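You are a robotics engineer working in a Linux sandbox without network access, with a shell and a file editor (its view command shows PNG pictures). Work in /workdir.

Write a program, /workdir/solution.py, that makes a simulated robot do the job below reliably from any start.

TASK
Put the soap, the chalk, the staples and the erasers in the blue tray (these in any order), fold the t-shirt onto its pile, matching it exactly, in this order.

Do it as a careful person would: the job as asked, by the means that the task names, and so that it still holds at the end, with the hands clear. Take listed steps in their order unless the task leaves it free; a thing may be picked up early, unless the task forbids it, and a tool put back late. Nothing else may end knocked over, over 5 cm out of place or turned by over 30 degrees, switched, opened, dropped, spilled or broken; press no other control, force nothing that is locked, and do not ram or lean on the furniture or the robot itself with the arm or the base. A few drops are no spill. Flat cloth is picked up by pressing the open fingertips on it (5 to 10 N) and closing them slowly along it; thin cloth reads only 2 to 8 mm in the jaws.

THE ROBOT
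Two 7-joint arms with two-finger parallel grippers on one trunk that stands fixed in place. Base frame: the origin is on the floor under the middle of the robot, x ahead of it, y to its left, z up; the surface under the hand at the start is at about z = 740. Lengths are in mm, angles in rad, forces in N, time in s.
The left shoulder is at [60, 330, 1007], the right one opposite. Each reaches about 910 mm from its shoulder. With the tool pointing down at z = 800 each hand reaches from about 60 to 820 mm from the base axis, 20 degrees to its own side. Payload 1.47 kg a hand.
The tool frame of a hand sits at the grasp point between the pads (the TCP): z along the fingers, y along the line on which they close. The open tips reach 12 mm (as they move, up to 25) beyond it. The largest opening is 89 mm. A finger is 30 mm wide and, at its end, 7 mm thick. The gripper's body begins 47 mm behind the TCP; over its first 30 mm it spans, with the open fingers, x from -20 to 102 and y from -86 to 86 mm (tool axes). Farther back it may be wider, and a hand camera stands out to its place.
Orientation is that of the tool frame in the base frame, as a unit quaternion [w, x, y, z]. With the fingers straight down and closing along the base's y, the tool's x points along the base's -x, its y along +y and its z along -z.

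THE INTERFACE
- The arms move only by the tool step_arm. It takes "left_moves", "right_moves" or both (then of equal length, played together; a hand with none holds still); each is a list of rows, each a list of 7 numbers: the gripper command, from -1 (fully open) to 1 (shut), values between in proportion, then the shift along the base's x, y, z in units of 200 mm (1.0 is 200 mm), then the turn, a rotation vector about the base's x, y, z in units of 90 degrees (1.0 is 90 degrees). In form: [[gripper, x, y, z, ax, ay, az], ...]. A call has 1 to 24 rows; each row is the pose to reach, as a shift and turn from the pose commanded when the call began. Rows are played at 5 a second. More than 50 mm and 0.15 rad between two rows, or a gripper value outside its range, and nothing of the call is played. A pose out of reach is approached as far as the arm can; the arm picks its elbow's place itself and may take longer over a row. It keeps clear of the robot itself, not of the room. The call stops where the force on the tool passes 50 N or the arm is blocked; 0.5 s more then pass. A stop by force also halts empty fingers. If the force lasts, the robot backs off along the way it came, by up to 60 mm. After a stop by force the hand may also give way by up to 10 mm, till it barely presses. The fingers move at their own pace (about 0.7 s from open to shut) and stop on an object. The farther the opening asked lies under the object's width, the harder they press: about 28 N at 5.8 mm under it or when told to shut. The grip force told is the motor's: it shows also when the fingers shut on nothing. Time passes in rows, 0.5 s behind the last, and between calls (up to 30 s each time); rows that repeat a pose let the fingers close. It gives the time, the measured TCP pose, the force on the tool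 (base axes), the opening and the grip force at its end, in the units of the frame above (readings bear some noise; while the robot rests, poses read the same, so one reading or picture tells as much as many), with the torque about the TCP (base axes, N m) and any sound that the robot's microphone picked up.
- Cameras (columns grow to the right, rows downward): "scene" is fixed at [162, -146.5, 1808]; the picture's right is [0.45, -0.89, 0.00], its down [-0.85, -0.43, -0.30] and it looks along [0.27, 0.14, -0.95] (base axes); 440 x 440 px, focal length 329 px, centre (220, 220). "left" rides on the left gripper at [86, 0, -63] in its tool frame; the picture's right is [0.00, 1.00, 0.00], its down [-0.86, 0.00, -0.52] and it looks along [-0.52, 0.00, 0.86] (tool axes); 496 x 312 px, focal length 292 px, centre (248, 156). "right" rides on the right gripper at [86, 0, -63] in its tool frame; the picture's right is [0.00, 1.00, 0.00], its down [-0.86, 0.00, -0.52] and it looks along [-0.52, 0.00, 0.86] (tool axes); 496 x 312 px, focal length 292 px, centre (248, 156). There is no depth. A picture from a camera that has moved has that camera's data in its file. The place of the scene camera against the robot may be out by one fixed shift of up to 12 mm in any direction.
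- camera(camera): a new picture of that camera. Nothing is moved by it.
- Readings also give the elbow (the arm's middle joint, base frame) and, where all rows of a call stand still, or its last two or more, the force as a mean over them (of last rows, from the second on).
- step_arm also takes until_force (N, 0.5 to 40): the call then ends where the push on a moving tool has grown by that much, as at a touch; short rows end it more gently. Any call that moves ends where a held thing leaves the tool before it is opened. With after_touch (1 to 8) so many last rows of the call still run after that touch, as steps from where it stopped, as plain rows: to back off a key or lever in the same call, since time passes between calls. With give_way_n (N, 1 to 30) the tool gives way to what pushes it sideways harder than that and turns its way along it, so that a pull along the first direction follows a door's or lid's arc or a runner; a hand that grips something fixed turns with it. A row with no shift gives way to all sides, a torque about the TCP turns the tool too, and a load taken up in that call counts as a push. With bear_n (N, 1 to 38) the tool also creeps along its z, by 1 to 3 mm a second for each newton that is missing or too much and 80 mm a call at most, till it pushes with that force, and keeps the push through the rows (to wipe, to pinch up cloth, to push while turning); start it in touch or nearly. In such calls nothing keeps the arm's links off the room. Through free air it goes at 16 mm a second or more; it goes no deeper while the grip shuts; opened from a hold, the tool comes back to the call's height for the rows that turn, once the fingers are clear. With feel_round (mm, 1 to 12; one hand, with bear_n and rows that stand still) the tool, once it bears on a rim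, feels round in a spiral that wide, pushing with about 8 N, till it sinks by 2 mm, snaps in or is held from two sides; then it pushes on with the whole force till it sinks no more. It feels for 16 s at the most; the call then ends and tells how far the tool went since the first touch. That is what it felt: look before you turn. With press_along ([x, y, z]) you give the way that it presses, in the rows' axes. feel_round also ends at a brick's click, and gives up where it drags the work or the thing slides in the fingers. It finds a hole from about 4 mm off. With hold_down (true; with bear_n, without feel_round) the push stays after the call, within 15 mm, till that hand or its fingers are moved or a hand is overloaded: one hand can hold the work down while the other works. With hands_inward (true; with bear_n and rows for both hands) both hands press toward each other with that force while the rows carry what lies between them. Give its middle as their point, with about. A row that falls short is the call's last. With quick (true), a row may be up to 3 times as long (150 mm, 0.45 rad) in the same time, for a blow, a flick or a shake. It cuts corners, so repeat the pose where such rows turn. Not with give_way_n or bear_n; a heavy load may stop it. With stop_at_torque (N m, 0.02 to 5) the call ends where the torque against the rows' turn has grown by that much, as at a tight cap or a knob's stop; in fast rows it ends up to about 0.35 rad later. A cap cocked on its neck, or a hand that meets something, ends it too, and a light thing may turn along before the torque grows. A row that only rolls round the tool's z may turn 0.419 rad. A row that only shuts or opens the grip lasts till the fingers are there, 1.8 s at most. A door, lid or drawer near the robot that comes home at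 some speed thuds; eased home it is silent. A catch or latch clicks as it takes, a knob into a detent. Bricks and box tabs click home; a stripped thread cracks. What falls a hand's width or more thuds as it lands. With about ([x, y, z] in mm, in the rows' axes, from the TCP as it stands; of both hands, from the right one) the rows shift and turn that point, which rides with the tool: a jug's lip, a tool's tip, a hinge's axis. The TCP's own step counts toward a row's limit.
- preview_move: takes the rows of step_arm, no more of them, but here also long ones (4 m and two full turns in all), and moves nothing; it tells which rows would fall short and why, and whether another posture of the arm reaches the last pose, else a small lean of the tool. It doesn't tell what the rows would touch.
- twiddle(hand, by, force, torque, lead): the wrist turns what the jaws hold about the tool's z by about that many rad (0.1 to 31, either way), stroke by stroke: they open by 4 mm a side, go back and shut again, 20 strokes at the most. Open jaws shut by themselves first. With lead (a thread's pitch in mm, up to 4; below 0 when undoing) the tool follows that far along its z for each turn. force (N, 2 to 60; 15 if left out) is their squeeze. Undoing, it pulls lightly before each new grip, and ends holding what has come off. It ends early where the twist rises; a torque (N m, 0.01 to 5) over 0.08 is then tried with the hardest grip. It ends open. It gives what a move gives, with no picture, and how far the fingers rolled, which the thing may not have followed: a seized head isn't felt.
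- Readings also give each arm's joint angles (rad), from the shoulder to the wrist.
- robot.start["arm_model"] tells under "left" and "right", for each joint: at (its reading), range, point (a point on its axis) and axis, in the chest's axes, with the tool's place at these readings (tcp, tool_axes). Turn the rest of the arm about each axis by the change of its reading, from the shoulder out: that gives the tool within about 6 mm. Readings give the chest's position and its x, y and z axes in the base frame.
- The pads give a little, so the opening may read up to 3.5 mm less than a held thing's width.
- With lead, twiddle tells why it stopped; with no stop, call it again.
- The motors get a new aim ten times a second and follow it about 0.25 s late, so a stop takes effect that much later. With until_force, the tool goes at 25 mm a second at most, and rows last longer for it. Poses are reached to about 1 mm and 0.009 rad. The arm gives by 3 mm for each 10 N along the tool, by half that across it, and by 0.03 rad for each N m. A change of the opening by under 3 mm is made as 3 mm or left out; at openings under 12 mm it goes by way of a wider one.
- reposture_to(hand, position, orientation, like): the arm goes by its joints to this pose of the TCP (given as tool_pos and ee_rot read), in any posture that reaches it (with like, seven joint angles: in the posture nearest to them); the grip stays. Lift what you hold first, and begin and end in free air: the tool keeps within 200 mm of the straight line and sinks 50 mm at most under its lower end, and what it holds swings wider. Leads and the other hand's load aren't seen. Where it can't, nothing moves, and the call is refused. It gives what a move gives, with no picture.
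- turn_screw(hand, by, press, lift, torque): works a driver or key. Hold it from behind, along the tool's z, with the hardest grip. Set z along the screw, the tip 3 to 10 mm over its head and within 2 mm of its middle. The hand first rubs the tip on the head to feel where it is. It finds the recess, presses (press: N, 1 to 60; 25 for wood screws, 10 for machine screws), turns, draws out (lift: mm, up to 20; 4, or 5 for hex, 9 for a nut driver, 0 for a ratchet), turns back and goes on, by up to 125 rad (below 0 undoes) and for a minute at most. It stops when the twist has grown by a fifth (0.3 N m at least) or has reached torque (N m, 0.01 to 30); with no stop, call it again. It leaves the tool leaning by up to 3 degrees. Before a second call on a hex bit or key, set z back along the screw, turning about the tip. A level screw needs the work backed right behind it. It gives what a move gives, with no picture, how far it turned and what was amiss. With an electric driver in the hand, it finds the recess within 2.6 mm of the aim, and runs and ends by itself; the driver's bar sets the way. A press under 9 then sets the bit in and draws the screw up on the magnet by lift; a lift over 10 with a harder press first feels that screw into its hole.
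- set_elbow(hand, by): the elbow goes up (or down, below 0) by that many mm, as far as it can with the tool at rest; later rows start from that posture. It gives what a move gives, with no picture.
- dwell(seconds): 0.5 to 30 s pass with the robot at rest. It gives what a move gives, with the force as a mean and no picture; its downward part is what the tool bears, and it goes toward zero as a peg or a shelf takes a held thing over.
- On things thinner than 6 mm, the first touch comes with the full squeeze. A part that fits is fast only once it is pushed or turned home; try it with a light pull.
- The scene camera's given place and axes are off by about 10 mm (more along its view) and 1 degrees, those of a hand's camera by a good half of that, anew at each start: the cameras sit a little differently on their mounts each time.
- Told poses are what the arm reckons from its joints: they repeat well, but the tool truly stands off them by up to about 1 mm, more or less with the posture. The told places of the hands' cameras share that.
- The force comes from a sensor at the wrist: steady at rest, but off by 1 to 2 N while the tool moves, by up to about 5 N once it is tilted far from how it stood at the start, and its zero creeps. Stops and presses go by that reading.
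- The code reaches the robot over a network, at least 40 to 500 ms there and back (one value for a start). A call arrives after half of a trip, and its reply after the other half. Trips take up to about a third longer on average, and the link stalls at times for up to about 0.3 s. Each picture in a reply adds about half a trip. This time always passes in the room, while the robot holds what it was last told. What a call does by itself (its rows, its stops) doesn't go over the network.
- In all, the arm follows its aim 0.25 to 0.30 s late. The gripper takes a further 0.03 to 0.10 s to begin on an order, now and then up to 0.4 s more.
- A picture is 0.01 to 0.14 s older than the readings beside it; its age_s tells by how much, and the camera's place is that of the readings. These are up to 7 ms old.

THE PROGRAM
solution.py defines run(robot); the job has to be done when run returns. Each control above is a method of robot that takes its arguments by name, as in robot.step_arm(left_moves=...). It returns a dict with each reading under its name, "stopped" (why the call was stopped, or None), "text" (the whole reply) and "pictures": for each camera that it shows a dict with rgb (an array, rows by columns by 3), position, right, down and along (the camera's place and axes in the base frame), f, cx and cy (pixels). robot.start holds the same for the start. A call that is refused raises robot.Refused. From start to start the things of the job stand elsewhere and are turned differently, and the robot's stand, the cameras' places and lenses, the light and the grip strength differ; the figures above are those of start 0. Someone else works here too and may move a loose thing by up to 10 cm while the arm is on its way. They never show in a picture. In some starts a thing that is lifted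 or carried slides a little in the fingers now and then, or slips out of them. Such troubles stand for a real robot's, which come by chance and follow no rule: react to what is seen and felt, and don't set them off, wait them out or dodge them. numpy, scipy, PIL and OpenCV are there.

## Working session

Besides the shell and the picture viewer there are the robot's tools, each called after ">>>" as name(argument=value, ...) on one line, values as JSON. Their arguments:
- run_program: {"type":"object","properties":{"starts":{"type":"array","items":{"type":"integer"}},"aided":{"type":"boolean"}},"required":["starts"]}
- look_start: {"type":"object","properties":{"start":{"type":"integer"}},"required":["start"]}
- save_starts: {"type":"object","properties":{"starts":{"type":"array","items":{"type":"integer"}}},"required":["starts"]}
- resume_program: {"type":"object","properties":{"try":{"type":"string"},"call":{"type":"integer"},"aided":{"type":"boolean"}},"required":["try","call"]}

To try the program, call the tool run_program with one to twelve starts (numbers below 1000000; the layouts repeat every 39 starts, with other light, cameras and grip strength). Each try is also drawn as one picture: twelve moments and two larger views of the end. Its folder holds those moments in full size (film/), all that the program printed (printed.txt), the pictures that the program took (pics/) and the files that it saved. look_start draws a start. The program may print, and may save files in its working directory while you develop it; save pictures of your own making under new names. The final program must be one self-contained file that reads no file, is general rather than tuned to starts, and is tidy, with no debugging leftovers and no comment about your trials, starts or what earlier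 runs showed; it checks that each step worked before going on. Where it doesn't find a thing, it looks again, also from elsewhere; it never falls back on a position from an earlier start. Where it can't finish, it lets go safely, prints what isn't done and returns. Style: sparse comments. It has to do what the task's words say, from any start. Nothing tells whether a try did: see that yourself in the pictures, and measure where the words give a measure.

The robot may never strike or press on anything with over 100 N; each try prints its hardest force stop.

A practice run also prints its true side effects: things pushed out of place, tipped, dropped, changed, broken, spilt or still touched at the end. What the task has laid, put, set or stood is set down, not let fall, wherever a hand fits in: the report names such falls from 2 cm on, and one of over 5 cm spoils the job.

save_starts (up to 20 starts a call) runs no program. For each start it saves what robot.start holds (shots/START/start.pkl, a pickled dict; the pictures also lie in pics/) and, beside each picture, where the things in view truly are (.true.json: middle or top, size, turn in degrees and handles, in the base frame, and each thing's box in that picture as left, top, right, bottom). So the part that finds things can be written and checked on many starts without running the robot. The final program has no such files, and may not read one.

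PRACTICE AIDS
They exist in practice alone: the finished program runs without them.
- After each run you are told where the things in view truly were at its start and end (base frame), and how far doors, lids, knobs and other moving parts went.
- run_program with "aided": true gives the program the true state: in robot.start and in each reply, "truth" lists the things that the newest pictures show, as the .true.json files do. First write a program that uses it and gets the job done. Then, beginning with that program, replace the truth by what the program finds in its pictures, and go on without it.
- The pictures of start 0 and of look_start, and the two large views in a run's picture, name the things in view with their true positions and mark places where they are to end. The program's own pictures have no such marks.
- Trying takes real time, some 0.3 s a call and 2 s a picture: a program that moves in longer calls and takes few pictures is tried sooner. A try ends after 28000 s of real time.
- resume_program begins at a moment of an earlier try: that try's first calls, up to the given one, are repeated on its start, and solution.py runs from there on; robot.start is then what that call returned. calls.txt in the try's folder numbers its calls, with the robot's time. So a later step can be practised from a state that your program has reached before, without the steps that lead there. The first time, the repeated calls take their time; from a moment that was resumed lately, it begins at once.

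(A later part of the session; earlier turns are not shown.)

```bash
cd /workdir; sed -n 520,1000p solution.py
```

```text
    def hem(self):
        """The rim indices of the hem's corners, or None."""
        left, right, unlike = self.match((58, 82), (285, 22), ((0, 0, 0), 9), (1.53, 0.2, (20, 50, 85)))
        return (left, right) if self.area > 65000 and unlike < (1.5 if self.area > 76000 else 1.0) else None

    def shows_front(self, collar):
        """Whether the sun is seen, or the deep seam of the front neckline below that rim index."""
        neck, left = self.point(collar), hat(self.point(collar + 26) - self.point(collar - 26))
        view = TopView(self.view.picture, neck, 100, step=1.0)
        t = np.linspace(-1, 1, 21)
        depth, sag, skew = np.mgrid[26:63:1.5, 11:28:2, -10:11:2].reshape(3, -1, 1)

        def light(offset):
            xy = neck + 32 * t[:, None] * left + (depth - sag * t ** 2 + skew * t + offset)[..., None] * perp(left)
            return ndi.map_coordinates(view.light, (xy - view.origin).T, order=1)

        return bool(self.mark) or np.percentile((light(-7) + light(7)) / 2 - light(0), 20, axis=0).max() > 0.024


def find_shirt(view, pile):
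    teal = view.colour("teal") | view.colour("orange")
    if pile:
        teal &= ~view.area_of(cuboid(pile.centre, pile.yaw, (FOLDED[0] + 36, FOLDED[1] + 26, 42), PILE_TOP - 42))
    blobs = view.blobs(teal, 9000, gap=6)
    return Outline(view, ndi.binary_fill_holes(blobs[0])) if blobs else None


# ---------------------------------------------------------------- the workplace

PARK = {"left": (np.array([400.0, 450, 1000]), orient(0, 0.1)),
        "right": (np.array([400.0, -330, 1000]), orient(0.2, 0.1))}
CAMERA = np.array([86.0, 0, -63 - TIP])  # from the fingertips, in the tool's axes
CAMERA_TILT = 0.544
AHEAD = (450, 220)  # where the left hand looks first


class Bench:
    """The arms, their cameras and where the tray, the pile and the table's edge are."""

    def __init__(self, robot):
        self.arms = Arms(robot)
        self.mount = {hand: np.zeros(6) for hand in HANDS}
        self.tray = self.pile = self.board = self.home = self.edge = None

    def picture(self, hand):
        return remount(self.arms.picture(hand), self.mount[hand])

    def park(self, hand):
        self.arms.rise([hand], 860)
        self.settle({hand: PARK[hand]})

    def settle(self, poses):
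        """Brings empty hands to poses in free air, in an easy posture."""
        arms = self.arms
        routes = {h: [(at(arms.tip(h), max(arms.tip(h)[2], 840)),), (*pose, 89)] for h, pose in poses.items()}
        arrived = arms.go(routes)
        for h, pose in poses.items():
            if arms.is_cramped(h) or not arrived:
                arms.rise([h], 950)
                arms.reposture(h, *pose)
        if not arrived:
            arms.grip(poses, 89)

    def look_down(self, xy, z=1320, yaw=0.0, hand="left"):
        """A picture straight down from one hand, with the other one out of the way."""
        turn = orient(yaw, CAMERA_TILT)
        eye = at(xy, z)
        while not in_reach(hand, eye - turn.apply(CAMERA), turn):
            eye += 10 * hat(SHOULDER[hand] - eye)
        self.settle({**PARK, hand: (eye - turn.apply(CAMERA), turn)})
        return self.picture(hand)

    @staticmethod
    def overview(picture):
        return TopView(picture, (520, 220), (400, 680), z=TABLE + 15, step=1.5)

    def survey(self):
        """Looks over the table from several places, which also tells how the hands' cameras are mounted."""
        for hand in HANDS:
            self.arms.reposture(hand, np.array([450.0, 250 * SIDE[hand], 1030]), orient(0, 0.3))
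        pictures = [self.look_down(AHEAD, 1330)]
        view = self.overview(pictures[0])
        boxes = filter(None, (find_box(view, name) for name in BOXES))
        middle = np.mean([box.centre for box in boxes] or [AHEAD], axis=0)
        left, right = middle + [110, 340], middle + [110, -260]
        pictures += [self.look_down(middle + [50, -20], 1280, np.pi / 2),
                     self.look_down(left, 1220),
                     self.look_down(right, 1250),
                     self.look_down(middle + [50, 0], 1200, -np.pi / 2)]
        self.park("left")
        others = [self.look_down(middle + [20, -120], z, yaw, "right") for z, yaw in ((1250, 0.2), (1050, np.pi / 2))]
        self.park("right")
        self.mount = fit_mounts([(hand, self.overview(p)) for hand, taken in zip(HANDS, (pictures, others)) for p in taken])
        views = [self.overview(remount(picture, self.mount["left"])) for picture in pictures]
        self.edge = min(map(find_table_edge, views))
        self.pile = find_pile(views[2]) or self.search(find_pile, left)
        self.tray = find_tray(views[3]) or self.search(find_tray, right)
        if not self.tray:
            raise Failed("the blue tray is not to be seen")

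    def find_home(self):
        """Notes where the pile and its board stand before they are moved."""

        def find(view):
            pile = find_pile(view)
            board = pile and find_board(view, pile)
            return board and (pile, board)

        found = self.pile and self.search(find, self.pile.centre, 1250)
        if not found:
            raise Failed("the pile and its board are not to be seen")
        self.pile, self.board = found
        self.home = copy(self.board)
        self.pile.place(self.pile.centre, self.board.yaw + 0.015)

    def board_is_at(self, centre, yaw):
        swing = yaw - self.board.yaw
        self.pile.place(centre + turned(self.pile.centre - self.board.centre, swing), self.pile.yaw + swing)
        self.board.place(centre, yaw)

    def look_at_board(self):
        seen = self.search(lambda view: find_board(view, self.board), self.board.centre, 1250)
        if not seen:
            raise Failed("the pile's board is not to be seen")
        self.board_is_at(seen.centre, seen.yaw)

    def search(self, find, xy, z=1280):
        """Looks for a thing from above xy, then from places around it."""
        for shift in ((0, 0), (-80, 0), (0, 150), (0, -150), (120, 0)):
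            thing = find(self.overview(self.look_down(np.add(xy, shift), z)))
            if thing:
                return thing
        return None


# ---------------------------------------------------------------- the boxes

CARRY_HEIGHT = TABLE + 48
FINGER_ROOM = 17.0


def in_tray(tray, box):
    return tray.beyond(box.corners()).max() < 2


def free_slot(tray, box, others, end):
    """The first place from the tray's far (1) or near (-1) end where the box fits, with room for the fingers."""
    rims = [np.linspace(c[k], c[(k + 1) % 4], 12) for c in (tray.local(o.corners()) for o in others) for k in range(4)]
    taken = np.vstack(rims) if rims else np.full((1, 2), 1e4)
    half = np.array([box.size[1], box.size[0]]) / 2
    inner = np.array(TRAY[:2]) / 2 - 3
    slots = []
    for a in np.arange(-110, 111, 2.0):
        for b in (0, -12, 12, -22, 22):
            walls = inner - np.abs([a, b]) - half + [0, 10]
            room = min(walls.min(), (abs(taken - [a, b]) - half + [0, 8]).max(1).min())
            slots.append((-min(room, FINGER_ROOM), abs(b) - end * a, a, b))
    lack, _, a, b = min(slots)
    if -lack < 9:
        raise Failed("no room is left in the tray")
    return tray.centre + a * tray.axis + b * perp(tray.axis)


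def box_grasp(hand, box, slot, tray):
    """Yaws for taking and setting down, and one tilt with which both are in reach, or None."""
    across = -SIDE[hand] * np.pi / 2
    take, put = nearest_half_turn(box.yaw, across), nearest_half_turn(tray.yaw + np.pi / 2, across)
    for tilt in np.arange(0, 0.5, 0.05):
        if all(in_reach(hand, at(xy, TABLE + 5), orient(yaw, tilt)) for xy, yaw in ((box.centre, take), (slot, put))):
            return take, put, tilt
    return None


def close_look(bench, hand, around):
    return TopView(bench.picture(hand), around, 220, z=TABLE + 15, step=1.0)


def finger_room(box, points):
    along, across = abs(box.local(points)).T
    return across[along < 22].min(initial=np.inf) - box.size[1] / 2


def roomier_place(bench, view, box):
    """For a box that lies too close to other things for the fingers, the nearest free place; else None."""
    things = np.any([view.colour(name) for name in ("blue", "teal", "orange", "white", "soap", "chalk", "staples")], axis=0)
    things &= ~view.area_of(box.corners(4)) & (view.xy[..., 0] > bench.edge + 20)
    things = ndi.binary_opening(things, disc(2))
    if finger_room(box, view.xy[things]) > 24:
        return None
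    taken = view.xy[::3, ::3][(things | ~view.seen)[::3, ::3]]
    clearance = min(box.beyond(taken).min() - 2, 4)
    for shift in sorted(np.mgrid[-120:121:6, -120:121:6].reshape(2, -1).T, key=norm):
        way = [Block(box.centre + share * shift, box.yaw, box.size, TABLE) for share in (1, 0.7, 0.4, 0.2)]
        if (way[0].corners()[:, 0].min() > bench.edge + 22 and finger_room(way[0], taken) > 32
                and all(place.beyond(taken).min() > clearance for place in way)):
            return way[0].centre
    return None


def drag_box(arms, hand, box, place):
    """Slides the box with the shut fingertips pressed on its top."""
    top = at(box.centre, TABLE + box.size[2])
    arms.go({hand: [(top + [0, 0, 22], None, 0)]}, pause=3)
    arms.go({hand: [(top - [0, 0, 8],)]}, until_force=3)
    arms.go({hand: [(arms.tip(hand) + at(place - box.centre, 0),)]}, step=7, bear_n=6)
    arms.rise([hand], TABLE + 100)
    box.place(place, box.yaw)


def take_box(bench, hand, name, box, slot):
    """Grips the box, following it if it is moved meanwhile. Returns it as last seen, or None."""
    arms, drags = bench.arms, 0
    for _ in range(7):
        grasp = box_grasp(hand, box, slot, bench.tray)
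        if not grasp:
            return None
        yaw, _, tilt = grasp
        turn = orient(yaw, tilt)
        goal = at(box.centre, TABLE + 7 + 15 * np.sin(tilt))
        if not arms.go({hand: [(goal - turn.apply([0, 0, 100]), turn, 89)]}, pause=3 if drags else 0):
            return None
        arms.ease([hand])
        view = close_look(bench, hand, box.centre)
        seen = find_box(view, name)
        if not seen:
            arms.go({hand: [(at(box.centre, TABLE + 240), orient(yaw, 0.15))]})
            box = find_box(close_look(bench, hand, box.centre), name)
            if not box:
                return None
            continue
        moved, box = norm(seen.centre - box.centre) > 25 or abs(np.sin(seen.yaw - box.yaw)) > 0.3, seen
        if moved:
            continue
        place = roomier_place(bench, view, box) if drags < 3 else None
        if place is not None:
            drag_box(arms, hand, box, place)
            drags += 1
            continue
        turn = orient(nearest_half_turn(box.yaw, yaw), tilt)
        goal = at(box.centre, goal[2])
        arms.go({hand: [(goal - turn.apply([0, 0, box.size[2] + 8]), turn, box.size[1] + 24)]})
        if arms.go({hand: [(goal,)]}, until_force=8):
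            arms.grip([hand], 0)
            if abs(arms.opening(hand) - box.size[1]) < 6:
                return box
            arms.grip([hand], max(box.size[1], arms.opening(hand)) + 20)
        break
    return None


def set_down(arms, hand, z, width):
    arms.go({hand: [(at(arms.tip(hand), z),)]}, until_force=5)
    arms.grip([hand], width + 10)
    arms.rise([hand], TABLE + 110)


def stow_box(bench, name, box, others):
    """Carries one box, low over the table, into the tray. Returns where it was left there, or None."""
    arms, tray = bench.arms, bench.tray
    slots = {h: free_slot(tray, box, others, -SIDE[h]) for h in HANDS}
    grasps = {h: box_grasp(h, box, slots[h], tray) for h in HANDS}
    able = [h for h in HANDS if grasps[h]]
    if not able:
        raise Failed(f"the {name} is out of reach")
    hand = min(able, key=lambda h: grasps[h][2] + (max(radius(h, box.centre), radius(h, slots[h])) + 60 * SIDE[h]) / 1000)
    slot = slots[hand]
    bench.park("left" if hand == "right" else "right")
    arms.go({hand: [upright(hand, at((arms.tip(hand)[:2] + box.centre) / 2, 940), grasps[hand][0] / 2)]})
    box = take_box(bench, hand, name, box, slot)
    if not box:
        arms.rise([hand], TABLE + 150)
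        return None
    start, take = arms.tip(hand), arms.turn[hand]
    _, yaw, tilt = box_grasp(hand, box, slot, tray) or grasps[hand]
    z = CARRY_HEIGHT + start[2] - TABLE - 7
    corner = (start[0], min(start[1], slot[1] + 130))
    carried = arms.go({hand: [(at(start, z),), (at(corner, z),), (at(slot, z), orient(yaw, tilt))]})
    if arms.opening(hand) < box.size[1] - 8:
        arms.rise([hand], TABLE + 150)
        return None
    view = TopView(bench.picture(hand), slot, 150, z=TABLE + 4, step=1.0)
    if not carried or (view.colour("wood") & view.area_of(tray.corners(-12)[:4])).sum() > 600:
        arms.go({hand: [(at(corner, z), take), (at(start, z),)]})
        set_down(arms, hand, start[2] - 2, box.size[1])
        return None
    set_down(arms, hand, start[2] + 1, box.size[1])
    box.centre, box.yaw = slot, yaw
    return box


def look_for_boxes(bench):
    tray = bench.tray
    row = np.array([bench.edge + 190, tray.centre[1]])
    boxes = {}
    for shift in ((0, 110), (0, 380), (-90, 60), (-90, 330), (150, 200), (0, 560)):
        view = bench.overview(bench.look_down(row + shift, 1300))
        bench.tray = find_tray(view) or bench.tray
        boxes.update({name: find_box(view, name) for name in BOXES if not boxes.get(name)})
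        if all(boxes.values()):
            break
    return {name: box for name, box in boxes.items() if box}


def stow_boxes(bench):
    for attempt in count():
        boxes = look_for_boxes(bench)
        stowed = {name: box for name, box in boxes.items() if in_tray(bench.tray, box)}
        outside = sorted(set(boxes) - set(stowed), key=lambda name: boxes[name].centre[1])
        if not outside:
            break
        if attempt == 12:
            raise Failed(f"still outside: {', '.join(outside)}")
        for name in outside:
            placed = stow_box(bench, name, boxes[name], list(stowed.values()))
            if not placed:
                break
            stowed[name] = placed
    for name in sorted(set(BOXES) - set(stowed)):
        print(f"Not done: the {name} box is not to be seen.")


# ---------------------------------------------------------------- handling cloth

PINCH_WIDTH = 44


def work_centre(bench):
    """The middle of the free table between the tray and the pile."""
    right = bench.tray.corners()[:, 1].max()
    left = bench.home.centre[1] - BOARD[1] / 2 + 10
    return np.array([max(bench.edge, 260) + 250, (left + right) / 2])


def look_at_shirt(bench, centre=None):
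    home = work_centre(bench)
    centre, shirt = home if centre is None else centre, None
    for z, shift in ((1320, (-60, -200)), (1380, (-60, 200)), (1380, (150, 0))):
        view = TopView(bench.look_down(centre, z), centre, 420)
        seen = find_shirt(view, bench.pile)
        if seen and not view.is_cut(seen.cloth):
            return seen
        shirt = seen or shirt
        centre = (seen.points.min(0) + seen.points.max(0)) / 2 - [40, 0] if seen else home + shift
    if not shirt:
        raise Failed("the t-shirt is not to be seen")
    return shirt


def is_free(bench, xy, yaw, width=PINCH_WIDTH):
    """Whether open fingers can come down on the table here."""
    pads = cuboid(xy, yaw, (30, width + 16, 0), TABLE)
    pads = np.vstack([pads[:4], (pads[:4] + np.roll(pads[:4], 1, 0)) / 2])
    return bench.tray.beyond(pads).min() > 6 and bench.pile.beyond(pads).min() > 12 and pads[:, 0].min() > bench.edge - 8


def pinch(bench, grasps, width=PINCH_WIDTH, least=0.9, z=TABLE + 6, force=7):
    """Presses the open fingertips on the cloth and shuts them; a hand that gets too little tries again.

    A grasp is (xy, yaw, tilt).
    """
    arms, routes, goals = bench.arms, {}, {}
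    for hand, (xy, yaw, tilt) in grasps.items():
        turn, now = orient(yaw, tilt), arms.tip(hand)
        goals[hand] = goal = at(xy, z + 15 * abs(np.sin(tilt)))
        halfway = upright(hand, at((now[:2] + xy) / 2 + [0, 50 * SIDE[hand]], max(900, (now[2] + 820) / 2)), yaw / 2)
        routes[hand] = [halfway, (goal - turn.apply([0, 0, 70]), turn, width)]
    if not arms.go(routes):
        return False
    arms.ease(grasps)
    routes = {h: [(goals[h],)] for h in grasps}
    for attempt in range(3):
        if not arms.go(routes):
            break
        closing = [(None, None, gap) for gap in (*np.arange(width, 13, -8), 0)]
        arms.go({h: closing for h in routes}, bear_n=force + 2 * attempt)
        empty = [h for h in routes if arms.opening(h) < least]
        if not empty or attempt == 2 and holds(arms, empty):
            return True
        if width < 76 and all(is_free(bench, *grasps[h][:2], width + 12) for h in empty):
            width += 12
        arms.grip(empty, 24)
        routes = {h: [(goals[h] + [0, 0, 30],), (None, None, width), (goals[h],)] for h in empty}
    let_go(arms, grasps)
    return False


def holds(arms, hands):
    return all(arms.opening(hand) >= 0.9 for hand in hands)


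def let_go(arms, hands, gap=28, away=(0, 0)):
    """Opens low over the table and draws the fingers off the cloth."""
    high = [h for h in hands if arms.tip(h)[2] > PILE_TOP + 60]
    if any(holds(arms, [h]) for h in high):
        arms.go({h: [reaching(h, at(arms.tip(h), PILE_TOP + 40), arms.turn[h])] for h in high})
    arms.grip(hands, gap)
    back = {h: arms.tip(h) + at(away, 0) - arms.turn[h].apply([0, 0, 35]) for h in hands}
    arms.go({h: [reaching(h, back[h] + [0, 0, rise], arms.turn[h]) for rise in (0, 50)] for h in hands})


def carry_one(arms, keys, **options):
    """Moves the left hand through keys (x, y, z, yaw)."""
    route = [upright("left", key[:3], key[3]) for key in subdivide(keys, [130, 130, 130, 0.8])]
    return arms.go({"left": route}, **options) and holds(arms, ["left"])


def span_line(left, right):
    return np.pi / 2 + wrap(angle(left - right) - np.pi / 2)


class Span:
    """Cloth held between both hands.

    Its pose is (x, y, z, line, length, pitch): the line runs from the right hand to the left one,
    and the pitch swings the fingertips about it, toward its left.
    """

    def __init__(self, bench, grasps, lean=0.0, swapped=False):
        self.arms, self.swapped, self.lean = bench.arms, swapped, {"left": 0.0, "right": lean}
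        left, right = grasps["left"][0], grasps["right"][0]
        line = span_line(left, right)
        self.twist = {h: grasps[h][1] - line for h in HANDS}
        self.pose = np.array([*(left + right) / 2, TABLE + 6, line, norm(left - right), 0.0])

    @classmethod
    def take(cls, bench, spots, last_lines, freedom=1.0, depths=(0, 16)):
        """Pinches two spots, the first with the left hand or, swapped, with the right; or returns None.

        A spot is (xy, the outward way along which the fingers close); the depths move it inward where
        the fingers lack room. For either choice of hands the line at the end is given.
        """
        plans = []
        for swapped, last_line in enumerate(last_lines):
            pair = spots[::-1] if swapped else spots
            (a, _), (b, _) = pair
            line, length = span_line(a, b), norm(a - b)
            crossing = max(bearing("left", a) - line, line - np.pi - bearing("right", b)) + 130 / max(length, 130)
            if crossing > 0.3:
                continue
            options = []
            for hand, (xy, way) in zip(HANDS, pair):
                choices = (cls.ways(bench, hand, xy - depth * way, way, line, last_line, freedom) for depth in depths)
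                options.append(next(filter(None, choices), []))
            for (cost_l, inward_l, left), (cost_r, inward_r, right) in product(*options):
                crowding = (inward_l + inward_r) * 105 + 90 - length
                if crowding < 20:
                    cost = cost_l + cost_r + 0.3 * abs(line - 1.7) + max(crowding + 60, 0) / 100 + 4 * max(crossing + 0.2, 0)
                    plans.append((cost, swapped, {"left": left, "right": right}))
        if not plans:
            return None
        _, swapped, grasps = min(plans, key=lambda plan: plan[0])
        return cls(bench, grasps, swapped=bool(swapped)) if pinch(bench, grasps) else None

    @staticmethod
    def ways(bench, hand, xy, closing, line, last_line, freedom):
        """The ways to pinch a spot, as (cost, how far the camera points at the other hand, grasp)."""
        ways = []
        for quarter in (-1, 1):
            wish = bearing(hand, xy) + wrap(angle(closing) + quarter * np.pi / 2 - bearing(hand, xy))
            for change in (0, -0.4 * freedom, 0.4 * freedom):
                grasp = level_grasp(hand, at(xy, TABLE + 5), wish + change, freedom - abs(change))
                if not grasp or not is_free(bench, xy, grasp[0]):
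                    continue
                yaw, tilt = grasp
                rolls = np.array([yaw - bearing(hand, xy), yaw + last_line - line - bearing(hand, work_centre(bench))])
                roll = abs(rolls - 0.15 * SIDE[hand]).max()
                if roll < 2.55:
                    cost = abs(yaw - wish) + 1.2 * abs(tilt) + 0.15 * roll ** 2
                    ways.append((cost, max(-SIDE[hand] * np.cos(yaw - line), 0), (xy, yaw, tilt)))
        return ways

    def hand_pose(self, hand, row):
        _, _, z, line, length, pitch = row
        tip = at(row[:2] + SIDE[hand] * unit(line) * length / 2, z)
        duck = np.clip(0.65 - line, 0, 0.65)  # keeps the right wrist from under the left forearm
        if hand == "left":
            pitch, duck = pitch * (1 - duck / 0.65), 0.0
        turn = Rot.from_rotvec(pitch * at(unit(line), 0)) * orient(self.twist[hand] + line, self.lean[hand])
        return reaching(hand, tip, turn, max(duck - abs(pitch), 0))
```

```bash
cd /workdir; sed -n 1000,1473p solution.py
```

```text
    def carry(self, keys, **options):
        rows = subdivide([self.pose, *keys], [120, 120, 120, 0.4, 200, 0.4])
        self.pose = rows[-1]
        done = self.arms.go({h: [self.hand_pose(h, row) for row in rows] for h in HANDS}, **options)
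        return (done or "until_force" in options) and holds(self.arms, HANDS)

    def tighten(self, most):
        """Moves the hands apart until the cloth pulls."""
        held = self.carry([[*self.pose[:4], most, self.pose[5]]], until_force=3)
        self.pose[4] = norm(self.arms.tip("left") - self.arms.tip("right"))
        return held

    def hang(self, xy, z, line, length):
        here = self.pose
        slack = min(length, here[4]) - 5
        keys = [[*(here[:2] + xy) / 2, (TABLE + z) / 2 + 45, (here[3] + line) / 2, slack, 0], [*xy, z, line, slack, 0]]
        return self.carry(keys, pause=1) and self.tighten(length)

    def hang_and_lay(self, start, end, lines, drop, length, pitch=0.0):
        """Lifts the cloth clear, then trails it from start to end, so that it comes to lie smooth."""
        way, top = hat(end - start), TABLE + drop + 35
        done = self.hang(start, top, lines[0], length)
        taut, pitch = self.pose[4], -pitch * np.sign(way @ perp(unit(lines[1])))
        laid = [[*start + 30 * way, top - 55, lines[0], taut, 0],
                [*end - 100 * way, TABLE + 55, lines[1], taut, pitch],
                [*end, TABLE + 14 + 8 * abs(pitch), lines[1], taut, pitch]]
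        done = done and self.carry(laid, step=40)
        let_go(self.arms, HANDS, away=(10 - 15 * abs(pitch)) * way)
        return done


# ---------------------------------------------------------------- spreading the shirt

DIAGONAL = 455  # a hem corner is at least this far from the opposite sleeve
SHIRT_LENGTH = 400
HILLS_ABOVE_HEM = 232
NEAREST_HOLD = 270


def rim_spot(shirt, i, inset=15):
    i %= len(shirt.rim)
    return shirt.rim[i] - inset * shirt.normal[i], shirt.normal[i]


def tip_spot(shirt, i, inset=15):
    tip = shirt.rim[i]
    way = hat(tip - shirt.rim[np.linalg.norm(shirt.rim - tip, axis=1) < 60].mean(0))
    return tip - inset * way, way


def farthest_lay(bench, near, heading, length, limit):
    """The farthest point on a ray at which both hands still reach, holding a span across it."""
    across = nearest_half_turn(heading + np.pi / 2, np.pi / 2)
    point = np.array(near, float)
    while point[0] < bench.edge + 540 and all(radius(h, point + SIDE[h] * unit(across) * length / 2) < limit for h in HANDS):
        point += 5 * unit(heading)
    return point


def trail(bench, grasp, start, end, z=TABLE + 6):
    """Hangs the shirt from the left hand and trails it across the table."""
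    arms = bench.arms
    if not pinch(bench, {"left": grasp}, z=z):
        return False
    xy, yaw, _ = grasp
    way, lifted = hat(end - start), [*(xy + start) / 2, 1050, yaw] if z < PILE_TOP else [*xy, 1250, yaw]
    hung = carry_one(arms, [[*arms.tip("left"), yaw], lifted, [*start, 1290, 0]], pause=2)
    laid = hung and carry_one(arms, [[*start, 1290, 0], [*start + 40 * way, 1220, 0],
                                     [*end - 90 * way, TABLE + 70, 0], [*end, TABLE + 20, 0]])
    let_go(arms, ["left"], gap=40)
    return laid


def grasp_near(bench, shirt, tip):
    """The left hand's grasp on the rim that is nearest to a rim index."""
    for i in np.argsort(np.linalg.norm(shirt.rim - shirt.rim[tip], axis=1))[::10]:
        xy, way = tip_spot(shirt, i)
        grasp = level_grasp("left", at(xy, TABLE + 5), nearest_half_turn(angle(way) + np.pi / 2, bearing("left", xy)), 1.5)
        if grasp and is_free(bench, xy, grasp[0]):
            return xy, *grasp
    raise Failed("the t-shirt is out of reach")


def lay_by_diagonal(bench, shirt, attempt):
    """What hangs lowest from one corner is the opposite corner; laid by both, the shirt shows its collar or its hem."""
    centre = work_centre(bench)
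    start, end = centre + [-200, -130], centre + [250, 170]
    ends = np.array([shirt.rim @ unit(a) for a in np.arange(12) * np.pi / 6]).argmax(1)
    ends = ends[np.argsort(-np.linalg.norm(shirt.rim[ends] - shirt.centre, axis=1))]
    pick = ends[0 if attempt < 2 else 3 * attempt % 8]
    for step in range(6):
        laid = trail(bench, grasp_near(bench, shirt, pick), start, end)
        shirt = look_at_shirt(bench)
        held = int(np.argmax(shirt.rim @ hat(end - shirt.centre))) if laid else shirt.farthest(shirt.centre)
        pick = low = shirt.farthest(shirt.rim[held])
        line = shirt.rim[low] - shirt.rim[held]
        if norm(line) > DIAGONAL - 5 * step:
            break
        if step % 2:  # the neck and the hem each hang lowest from the other, so go on from the side
            pick = np.argmax(abs((shirt.rim - shirt.rim[held]) @ perp(line)))
    spots = tip_spot(shirt, held), tip_spot(shirt, low)
    span = Span.take(bench, spots, (2.0, 2.0), freedom=1.5)
    if span:
        end = centre + [55, 0]
        span.hang_and_lay(np.array([max(end[0] - 310, NEAREST_HOLD), end[1] - 70]), end, (1.65, 2.05), 260, norm(line) - 10)


def lay_by_edge(bench, spots, face_up, length):
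    """Lays the shirt face up by two spots, the left and the right one as seen toward their edge.

    Returns the way in which that edge then faces, or None.
    """
    span = Span.take(bench, spots, (1.4, 1.4))
    if not span:
        return None
    away = span.swapped != face_up
    centre = work_centre(bench)
    slant = -0.15 if away else -0.25
    line = slant + np.pi / 2
    near_x = NEAREST_HOLD + (0 if away else max(bench.edge - 200, 40))
    near = np.array([near_x, centre[1] + (near_x - centre[0] - (40 if away else -30)) * np.tan(slant)])
    far = farthest_lay(bench, near, slant, length, 835 if away else 860)
    start, end = (near, far) if away else (far, near)
    return hat(end - start) if span.hang_and_lay(start, end, (line, line), SHIRT_LENGTH, length) else None


class Body:
    """The lower part of a shirt that lies face up, measured from its print and its hem."""

    def __init__(self, shirt, up):
        feet = shirt.feet(up)
        base, self.print_width = np.mean(feet, axis=0), norm(feet[0] - feet[1])
        up = hat(up - perp(hat(feet[0] - feet[1])))
        hem = [shirt.end_of(base + s * 80 * perp(up), -up) for s in (1, -1)]
        self.skew = wrap(angle(hem[0] - hem[1]) - angle(feet[0] - feet[1]))
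        self.up = -perp(hat(hat(hem[0] - hem[1]) + hat(feet[0] - feet[1])))
        self.drop = (base - np.mean(hem, axis=0)) @ self.up
        self.middle = base - (HILLS_ABOVE_HEM - HALF_LINE + (self.drop - HILLS_ABOVE_HEM) / 3) * self.up
        self.sides = [norm(shirt.end_of(self.middle, s * perp(self.up)) - self.middle) for s in (1, -1)]

    def is_flat(self):
        return (68 < self.print_width < 135 and abs(self.skew) < 0.2 and abs(self.drop - HILLS_ABOVE_HEM) < 25
                and 115 < min(self.sides) and max(self.sides) < 185 and sum(self.sides) > 272)


def spread(bench):
    """Returns the body of the shirt once it lies open and face up."""
    up, in_a_row, restarts = None, [], 0
    while bench.arms.state["time"] < PATIENCE:
        shirt = look_at_shirt(bench)
        face_up, collar, hem = len(shirt.hills) > 250, shirt.collar(), shirt.hem()
        if face_up and up is not None:
            body = Body(shirt, up)
            if body.is_flat():
                return body
        if collar is not None and len(in_a_row) < 5 and in_a_row[-2:] != ["shoulders"] * 2:
            spots = [rim_spot(shirt, collar + s * 58, 17) for s in (1, -1)]
            up = lay_by_edge(bench, spots, shirt.shows_front(collar) if up is None else face_up, 226)
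            in_a_row.append("shoulders")
        elif hem and len(in_a_row) < 5 and in_a_row[-1:] != ["hem"]:
            down = lay_by_edge(bench, [tip_spot(shirt, i % len(shirt.rim), 18) for i in hem], face_up, 290)
            up = None if down is None else -down
            in_a_row.append("hem")
        else:
            lay_by_diagonal(bench, shirt, restarts)
            up, in_a_row, restarts = None, [], restarts + 1
    raise Failed("the t-shirt would not lie flat")


# ---------------------------------------------------------------- the pile's board

FAR, LEFT, NEAR, RIGHT = range(4)
FRICTION_RADIUS = 96.0
SWING = 0.8


class Shove:
    """A push with open fingers against one edge of a board, on an arc to a new pose."""

    def __init__(self, board, side, centre, yaw):
        self.board, self.side, self.centre, self.yaw = copy(board), side, centre, yaw
        self.swing, self.out = yaw - board.yaw, unit(side * np.pi / 2)
        self.travel = turned(centre - board.centre, -board.yaw - self.swing / 2) / np.sinc(self.swing / 2 / np.pi)
        self.length = -self.out @ self.travel
        depth, breadth = BOARD[side % 2] / 2, BOARD[1 - side % 2] / 2
        # the fingers straddle the line of the force that gives this arc
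        aside = (FRICTION_RADIUS ** 2 * self.swing - depth * perp(self.out) @ self.travel) / max(self.length, 1)
        self.touch = (depth + (-3 if side == NEAR else 15)) * self.out + np.clip(aside, 58 - breadth, breadth - 58) * perp(self.out)
        self.camera, self.lean, self.gap = (0.0, 0.4, 40) if side == NEAR else (wrap(side * np.pi / 2), -0.08, 24)
        while self.lean < 0.4 and not in_reach("left", *self.pose(0, self.gap, 22)):
            self.lean += 0.04

    def pose(self, share, back=0.0, height=0.0):
        board, swing = self.board, share * self.swing
        middle = board.centre + turned(self.travel, board.yaw + swing / 2) * share * np.sinc(swing / 2 / np.pi)
        turn = orient(board.yaw + swing + self.camera, self.lean)
        xy = middle + turned(self.touch + back * self.out, board.yaw + swing)
        return at(xy, TABLE + 2.5 + 15 * abs(np.sin(self.lean)) + height) + turn.apply([0, 0, 12]), turn

    def hand(self):
        """The hand that can do it, or None; the near edge may lie too close to the left shoulder."""
        if self.side != NEAR or norm(shoulder_to_wrist("left", *self.pose(0, self.gap))) > 205:
            return "left"
        return "right" if in_reach("right", *self.pose(1)) else None

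    def do(self, bench):
        arms, hand, pose = bench.arms, self.hand(), self.pose
        if not hand or self.length < 8:
            return True
        bench.settle({**PARK, hand: reaching(hand, *pose(0, 60, 170))})
        arms.go({hand: [pose(0, self.gap, 22)]})
        arms.go({hand: [pose(0, self.gap)]}, until_force=6)
        pushed = arms.tip(hand)[2] < pose(0)[0][2] + 2
        pushed = pushed and arms.go({hand: [pose(share) for share in np.linspace(0, 1, 7)]}, step=14)
        clear = arms.tip(hand) + at(20 * turned(self.out, self.yaw), 6)
        arms.go({hand: [reaching(hand, clear + [0, 0, rise], arms.turn[hand]) for rise in (0, 130)]})
        if hand == "right":
            bench.park(hand)
        if pushed:
            bench.board_is_at(self.centre, self.yaw)
        return pushed


def slide_board(bench, *pushes):
    for push in pushes:
        for _ in range(3):
            pushed = Shove(bench.board, *push).do(bench)
            bench.look_at_board()
            if pushed:
                break


def side_toward(board, centre):
    """The edge on which to push the board toward a place."""
    ahead, left = board.local(centre)
    return (NEAR if ahead > 0 else FAR) if abs(ahead) > abs(left) else (RIGHT if left > 0 else LEFT)


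def fetch_board(bench, shirt):
    """Slides the pile to where both hands reach it, clear of the shirt."""
    home, yaw = bench.home, bench.home.yaw / 2 + SWING
    x = max(bench.edge + 150, 420)
    for shift in range(200, 100, -10):
        centre = np.array([x, home.centre[1] - shift])
        if Block(centre, yaw, BOARD, TABLE).beyond(shirt.rim).min() > 14:
            break
    bench.look_at_board()
    forward = np.array([min(home.centre[0] - 75, x - 10), home.centre[1] - 8])
    slide_board(bench, (FAR, forward, home.yaw), (LEFT, centre, yaw))
    for _ in range(3):
        if norm(bench.board.centre - centre) < 45:
            return
        slide_board(bench, (side_toward(bench.board, centre), centre, yaw))
    raise Failed("the pile could not be brought within reach")


def way_home(board, home):
    """The next pushes that bring the board back."""
    if home.local(board.centre)[1] > -60:
        return [(side_toward(board, home.centre), home.centre, home.yaw)]
    short = np.array([min(home.centre[0] - 60, board.centre[0] - 20), home.centre[1] - 6])
    last = NEAR, home.centre, home.yaw
    if Shove(Block(short, home.yaw, BOARD, TABLE), *last).hand() == "left":
        return [(RIGHT, short, home.yaw), last]
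    goal, yaw = home.centre + [8, -4], board.yaw
    for _ in range(4):
        ways = np.array([unit((board.yaw + yaw) / 2), perp(unit((yaw + home.yaw) / 2))])
        ahead = np.linalg.solve(ways.T, goal - board.centre)[0]
        yaw = board.yaw - np.clip(ahead / 320, 0, 0.5)
    return [(NEAR, board.centre + ahead * ways[0], yaw), (RIGHT, goal, home.yaw)][int(ahead < 15):]


def return_board(bench):
    home, board = bench.home, bench.board
    for attempt in range(7):
        slack = 1 if attempt < 4 else 2
        if norm(board.centre - home.centre) < 20 * slack and abs(board.yaw - home.yaw) < 0.15 * slack:
            return
        slide_board(bench, *way_home(board, home))
    raise Failed("the pile's board would not go back to its place")


# ---------------------------------------------------------------- folding

HALF_LINE = 198  # above the hem
SIDE_LINE = 91  # beside the shirt's middle
BITE = 56
STROKE = 274  # height plus leftward place of the hands while the far side is laid on the pile


def fold_in_half(bench, body):
    """Hangs the shirt from its half line and lays it beside the tray, collar to the left, hem underneath."""
    left, right = ((body.middle + s * (side - 19) * perp(body.up), body.up) for s, side in zip((1, -1), body.sides))
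    span = Span.take(bench, (left, right), (np.pi, 0.0), freedom=0.3, depths=(0,))
    if not span:
        return None
    line = 0.0 if span.swapped else np.pi
    end = np.array([np.clip(bench.edge + 250, 490, 555), bench.tray.corners()[:, 1].max() + 42])
    done = span.hang_and_lay(end + [0, 205], end, (line, line), 205, span.pose[4] + 20, pitch=0.5)
    return look_at_half(bench, end + [0, 100]) if done else None


def straight_edge(shirt, outward):
    """A point on the long edge that faces outward, and the way along it, to the left."""
    rim = shirt.rim[(shirt.normal @ outward > 0.9) & (shirt.rim @ outward > (shirt.rim @ outward).max() - 45)]
    across, along = rim @ outward, rim @ perp(outward)
    fit = least_squares(lambda q: q[0] + q[1] * (along - along.mean()) - across, [np.median(across), 0.0],
                        loss="soft_l1", f_scale=2.0).x
    return fit[0] * outward + along.mean() * perp(outward), hat(perp(outward) + fit[1] * outward)


class Half:
    """The shirt folded in half: the middle of its fold, the way to the collar and its measures."""

    def __init__(self, shirt, collar):
        edge, way = straight_edge(shirt, np.array([0, -1.0]))
        self.shirt, sun, self.up = shirt, shirt.mark[0], perp(way)
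        self.fold = edge + way * ((sun - edge) @ way)
        along, aside = shirt.frame(self.fold, self.up)
        self.length = np.percentile(along[abs(aside) < 70], 99.7)
        self.sun = (sun - edge) @ self.up
        self.neck = (shirt.point(collar) - sun) @ perp(self.up)
        band = aside[(along > 8) & (along < 24)]
        self.sides = band.max(initial=0), -band.min(initial=0)

    def flaw(self):
        """The worst deviation, as a share of what is allowed."""
        return max(abs(self.length - 225) / 16, abs(self.sun - 100) / 16, abs(self.neck) / 20, (162 - min(self.sides)) / 13)


def look_at_half(bench, centre):
    shirt = look_at_shirt(bench, centre)
    collar = shirt.collar()
    return Half(shirt, collar) if shirt.mark and collar is not None else None


def halve(bench):
    for attempt in count():
        half = fold_in_half(bench, spread(bench))
        if half and half.flaw() < min(1 + 0.2 * attempt, 1.8):
            return half


def fold_onto_pile(bench, half):
    """Hangs the halved shirt from one side's fold line and lays it to and fro, so that both sides end underneath."""
    arms, pile, shirt, up = bench.arms, bench.pile, half.shirt, half.up
    on_line = half.fold + up * half.length / 2 - SIDE_LINE * perp(up)
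    grasps = {"left": (shirt.end_of(on_line + half.neck * perp(up), up) - 30 * up, angle(up), 0.0),
              "right": (shirt.end_of(on_line, -up) + 27 * up, angle(up), 0.5)}
    if not pinch(bench, grasps, BITE, least=4.2, z=TABLE + 12, force=10):
        return False
    span = Span(bench, grasps, lean=0.5)
    middle = pile.centre + pile.axis * ((span.pose[:2] - on_line) @ up + 4)
    left, end = perp(pile.axis), BITE / 2 - 103

    def key(aside, height, pitch=0.0):
        return [*middle + aside * left, PILE_TOP + height, pile.yaw, span.pose[4], pitch]

    done = (span.carry([[*span.pose[:2] + 60 * perp(up), TABLE + 200, *span.pose[3:]],
                        [*span.pose[:2] + 100 * perp(up), PILE_TOP + 335, *span.pose[3:]]], step=35)
            and span.carry([key(STROKE - 335, 335)], step=30, pause=2)
            and span.tighten(span.pose[4] + 15)
            and span.carry([key(105, STROKE - 105)], step=22, pause=1)
            and span.carry([key(45, STROKE - 140, 0.24), key(end + 40, 60, 0.48), key(end, 24, 0.6)], step=18))
    let_go(arms, HANDS, gap=30, away=-15 * left)
    return done


def pat_down(bench):
    """Flattens the folds, which bulge most at the near end."""
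    arms, pile = bench.arms, bench.pile
    for along, aside in ((-90, 50), (-90, -45), (-25, -45), (-25, 50)):
        xy = pile.centre + along * pile.axis + aside * perp(pile.axis)
        grasp = level_grasp("left", at(xy, PILE_TOP), pile.yaw, 0.3)
        if grasp and arms.go({"left": [(at(xy, PILE_TOP + 75), orient(*grasp), 50)]}):
            arms.go({"left": [(at(xy, PILE_TOP - 5),)]}, until_force=6)
            arms.go({"left": [(at(xy, PILE_TOP + 75),)]}, step=20)


def creases(view, pile):
    """The depth of broad and of sharp shadows on the top shirt's plain cloth, as a share of what is allowed."""
    teal = view.colour("teal")
    weight = ndi.binary_erosion(teal, disc(4)).astype(float)
    along, aside = pile.local(view.xy).transpose(2, 0, 1)
    plain = ndi.binary_erosion(teal, disc(6)) & (np.hypot(along - 118, aside) > 85)

    def shadow(fine, coarse, half, percentile):
        near, far = (ndi.gaussian_filter(view.light * weight, s) / (ndi.gaussian_filter(weight, s) + 1e-3) for s in (fine, coarse))
        where = plain & (abs(along) < half[0]) & (abs(aside) < half[1])
        return np.percentile((far - near)[where], percentile) if where.any() else np.inf

    return max(shadow(2.5, 10, (92, 72), 99) / 0.11, shadow(1.5, 5, (100, 85), 99.7) / 0.09)


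def matches_pile(bench, slack):
    """Whether the top shirt is smooth and agrees with the pile in outline and print."""
    pile = bench.pile
    view = TopView(bench.look_down(pile.centre, 1200), pile.centre, 200, z=PILE_TOP + 18, step=1.0)
    blobs = view.blobs(view.colour("teal") | view.colour("orange"), 25000, gap=6)
    top = blobs and Outline(view, ndi.binary_fill_holes(blobs[0]))
    if not top or not top.mark:
        return False
    rim = pile.local(top.rim)
    overhang = np.concatenate([rim.max(0), -rim.min(0)]) - np.tile(FOLDED[:2], 2) / 2
    sun = pile.local(top.mark[0]) - (-5, 0)
    feet = top.feet(pile.axis)
    twist = wrap(angle(feet[0] - feet[1]) - angle(perp(pile.axis)))
    misfit = max(*abs(overhang) / 13, *abs(sun) / 19, abs(twist) / 0.14)
    return misfit < 1 + slack / 3 and creases(view, pile) < 1 + slack


def clear_away(bench):
    """Takes the shirt from the pile, or from wherever it fell, and lays it along the tray."""
    pile, y = bench.pile, bench.tray.corners()[:, 1].max() + 115
    for attempt in range(3):
        shirt = find_shirt(TopView(bench.look_down(pile.centre - [0, 100], 1350), pile.centre, 450), pile)
        if shirt:
            grasp, z = grasp_near(bench, shirt, shirt.farthest(pile.centre)), TABLE + 14
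        else:
            grasp, z = (pile.centre + (85 - 30 * attempt) * pile.axis - 65 * perp(pile.axis), pile.yaw, 0.0), PILE_TOP + 22
        if trail(bench, grasp, np.array([bench.edge + 70, y]), np.array([750.0, y]), z):
            return
    raise Failed("the t-shirt could not be taken up again")


def stack_shirt(bench):
    """Folds the shirt onto its pile, and does it over while it doesn't match."""
    bench.find_home()
    for attempt in count():
        slack = min(0.15 * attempt, 0.3)
        half = halve(bench)
        fetch_board(bench, half.shirt)
        half = look_at_half(bench, half.fold + half.up * half.length / 2)
        laid = half and half.flaw() < 2 and fold_onto_pile(bench, half)
        if laid and matches_pile(bench, slack):
            pat_down(bench)
            return_board(bench)
            if matches_pile(bench, slack + 0.3):
                return
        if laid and bench.arms.state["time"] > PATIENCE - 600:
            raise Failed("the t-shirt lies on its pile but does not match it")
        clear_away(bench)
        return_board(bench)


# ---------------------------------------------------------------- the job

def give_up(bench):
    """Lets go, and puts the pile back if it was moved."""
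    shut = [hand for hand in HANDS if bench.arms.gap[hand] < 20]
    if shut:
        let_go(bench.arms, shut, gap=60)
    if bench.home:
        try:
            return_board(bench)
        except Failed as reason:
            print(f"Not done: putting the pile back ({reason}).")


def run(robot):
    bench = Bench(robot)
    to_do = ["putting the boxes in the tray", "folding the t-shirt onto its pile"]
    try:
        bench.survey()
        stow_boxes(bench)
        to_do.pop(0)
        stack_shirt(bench)
    except Failed as reason:
        print(f"Not done: {' and '.join(to_do)} ({reason}).")
        give_up(bench)
    bench.arms.rise(HANDS, 900)
    bench.settle(PARK)
```

```bash
cd /workdir; awk 'length>120 {print FILENAME": "FNR": "length}' src/[a-k]_*.py; cat dev/ed.py; cat dev/build.sh; sed -n 1,60p dev/t5.py
```

```text
src/b_arms.py: 90: 122
src/c_see.py: 30: 121
src/c_see.py: 133: 124
src/c_see.py: 218: 126
src/d_outline.py: 8: 121
src/d_outline.py: 54: 124
src/e_bench.py: 66: 124
src/f_boxes.py: 50: 124
src/f_boxes.py: 130: 122
src/g_hold.py: 32: 121
src/g_hold.py: 126: 125
src/h_spread.py: 24: 125
src/h_spread.py: 47: 123
src/h_spread.py: 74: 124
src/i_board.py: 19: 132
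src/j_fold.py: 46: 124
src/j_fold.py: 106: 131
src/j_fold.py: 138: 123
def sub(f,a,b):
    f='/workdir/'+f; s=open(f).read(); assert a in s,(f,a); open(f,'w').write(s.replace(a,b,1))
cd /workdir; cat src/[a-k]_*.py dev/instr.py $1 > solution.py; python3 -m py_compile solution.py
import sys,os; sys.path.insert(0,'/workdir/dev'); from mock import *
os.makedirs('/tmp/m',exist_ok=True); os.chdir('/tmp/m'); open('log.txt','w')
exec(open('/workdir/solution.py').read())
r=Mock(0); b=Bench(r); p='018_start0/s0%02d*'
r.q=[p%i for i in range(1,6)]; b.survey(); print(b.edge,b.pile.centre,b.tray.centre)
try:
    r.q=[p%15]; stow_boxes(b)
    r.hold=6; r.q=[p%i for i in (16,17,18,19,20,21,22,16,23,24,25,16,27,28,29,17,18,19,20,21,22,16,23,24,25,16)]
    DEV["cap"]=500
    stack_shirt(b)
finally:
    print(open('log.txt').read()[-5000:])
```

```bash
cd /workdir; cp solution.py dev/final_before_wrap.py; for f in src/[a-k]_*.py; do awk -v F=$f 'length>120 {print F":"FNR": "$0}' $f; done
```

```text
src/b_arms.py:90:                 n = max(n, int(np.ceil((norm(goal[h][0] - now[h][0]) + TIP * swing) / step)), int(np.ceil(swing / 0.145)))
src/c_see.py:30:         self.xy = self.origin + step * np.stack(np.meshgrid(*[np.arange(2 * h / step) for h in half], indexing="ij"), -1)
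src/c_see.py:133:     masks = [view.colour("white"), view.colour("white") & (view.light > 0.08)] if name == "erasers" else [view.colour(name)]
src/c_see.py:218:     places = [np.median([point[:2] for _, j, _, point in sightings if j == i] or [(0, 0)], axis=0) for i in range(len(BOXES))]
src/d_outline.py:8:         cells = max(cv2.findContours(cloth.astype(np.uint8), cv2.RETR_EXTERNAL, cv2.CHAIN_APPROX_NONE)[0], key=len)[:, 0]
src/d_outline.py:54:         traits += [(((on(i + j * k // 2) - a) / chord).imag - depth) / depths[1] for j, depth in zip((-1, 0, 1), depths[0])]
src/e_bench.py:66:         self.mount = fit_mounts([(hand, self.overview(p)) for hand, taken in zip(HANDS, (pictures, others)) for p in taken])
src/f_boxes.py:50:     things = np.any([view.colour(name) for name in ("blue", "teal", "orange", "white", "soap", "chalk", "staples")], axis=0)
src/f_boxes.py:130:     hand = min(able, key=lambda h: grasps[h][2] + (max(radius(h, box.centre), radius(h, slots[h])) + 60 * SIDE[h]) / 1000)
src/g_hold.py:32:     return bench.tray.beyond(pads).min() > 6 and bench.pile.beyond(pads).min() > 12 and pads[:, 0].min() > bench.edge - 8
src/g_hold.py:126:                     cost = cost_l + cost_r + 0.3 * abs(line - 1.7) + max(crowding + 60, 0) / 100 + 4 * max(crossing + 0.2, 0)
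src/h_spread.py:24:     while point[0] < bench.edge + 540 and all(radius(h, point + SIDE[h] * unit(across) * length / 2) < limit for h in HANDS):
src/h_spread.py:47:         grasp = level_grasp("left", at(xy, TABLE + 5), nearest_half_turn(angle(way) + np.pi / 2, bearing("left", xy)), 1.5)
src/h_spread.py:74:         span.hang_and_lay(np.array([max(end[0] - 310, NEAREST_HOLD), end[1] - 70]), end, (1.65, 2.05), 260, norm(line) - 10)
src/i_board.py:19:         self.touch = (depth + (-3 if side == NEAR else 15)) * self.out + np.clip(aside, 58 - breadth, breadth - 58) * perp(self.out)
src/j_fold.py:46:         return max(abs(self.length - 225) / 16, abs(self.sun - 100) / 16, abs(self.neck) / 20, (162 - min(self.sides)) / 13)
src/j_fold.py:106:         near, far = (ndi.gaussian_filter(view.light * weight, s) / (ndi.gaussian_filter(weight, s) + 1e-3) for s in (fine, coarse))
src/j_fold.py:138:             grasp, z = (pile.centre + (85 - 30 * attempt) * pile.axis - 65 * perp(pile.axis), pile.yaw, 0.0), PILE_TOP + 22
```

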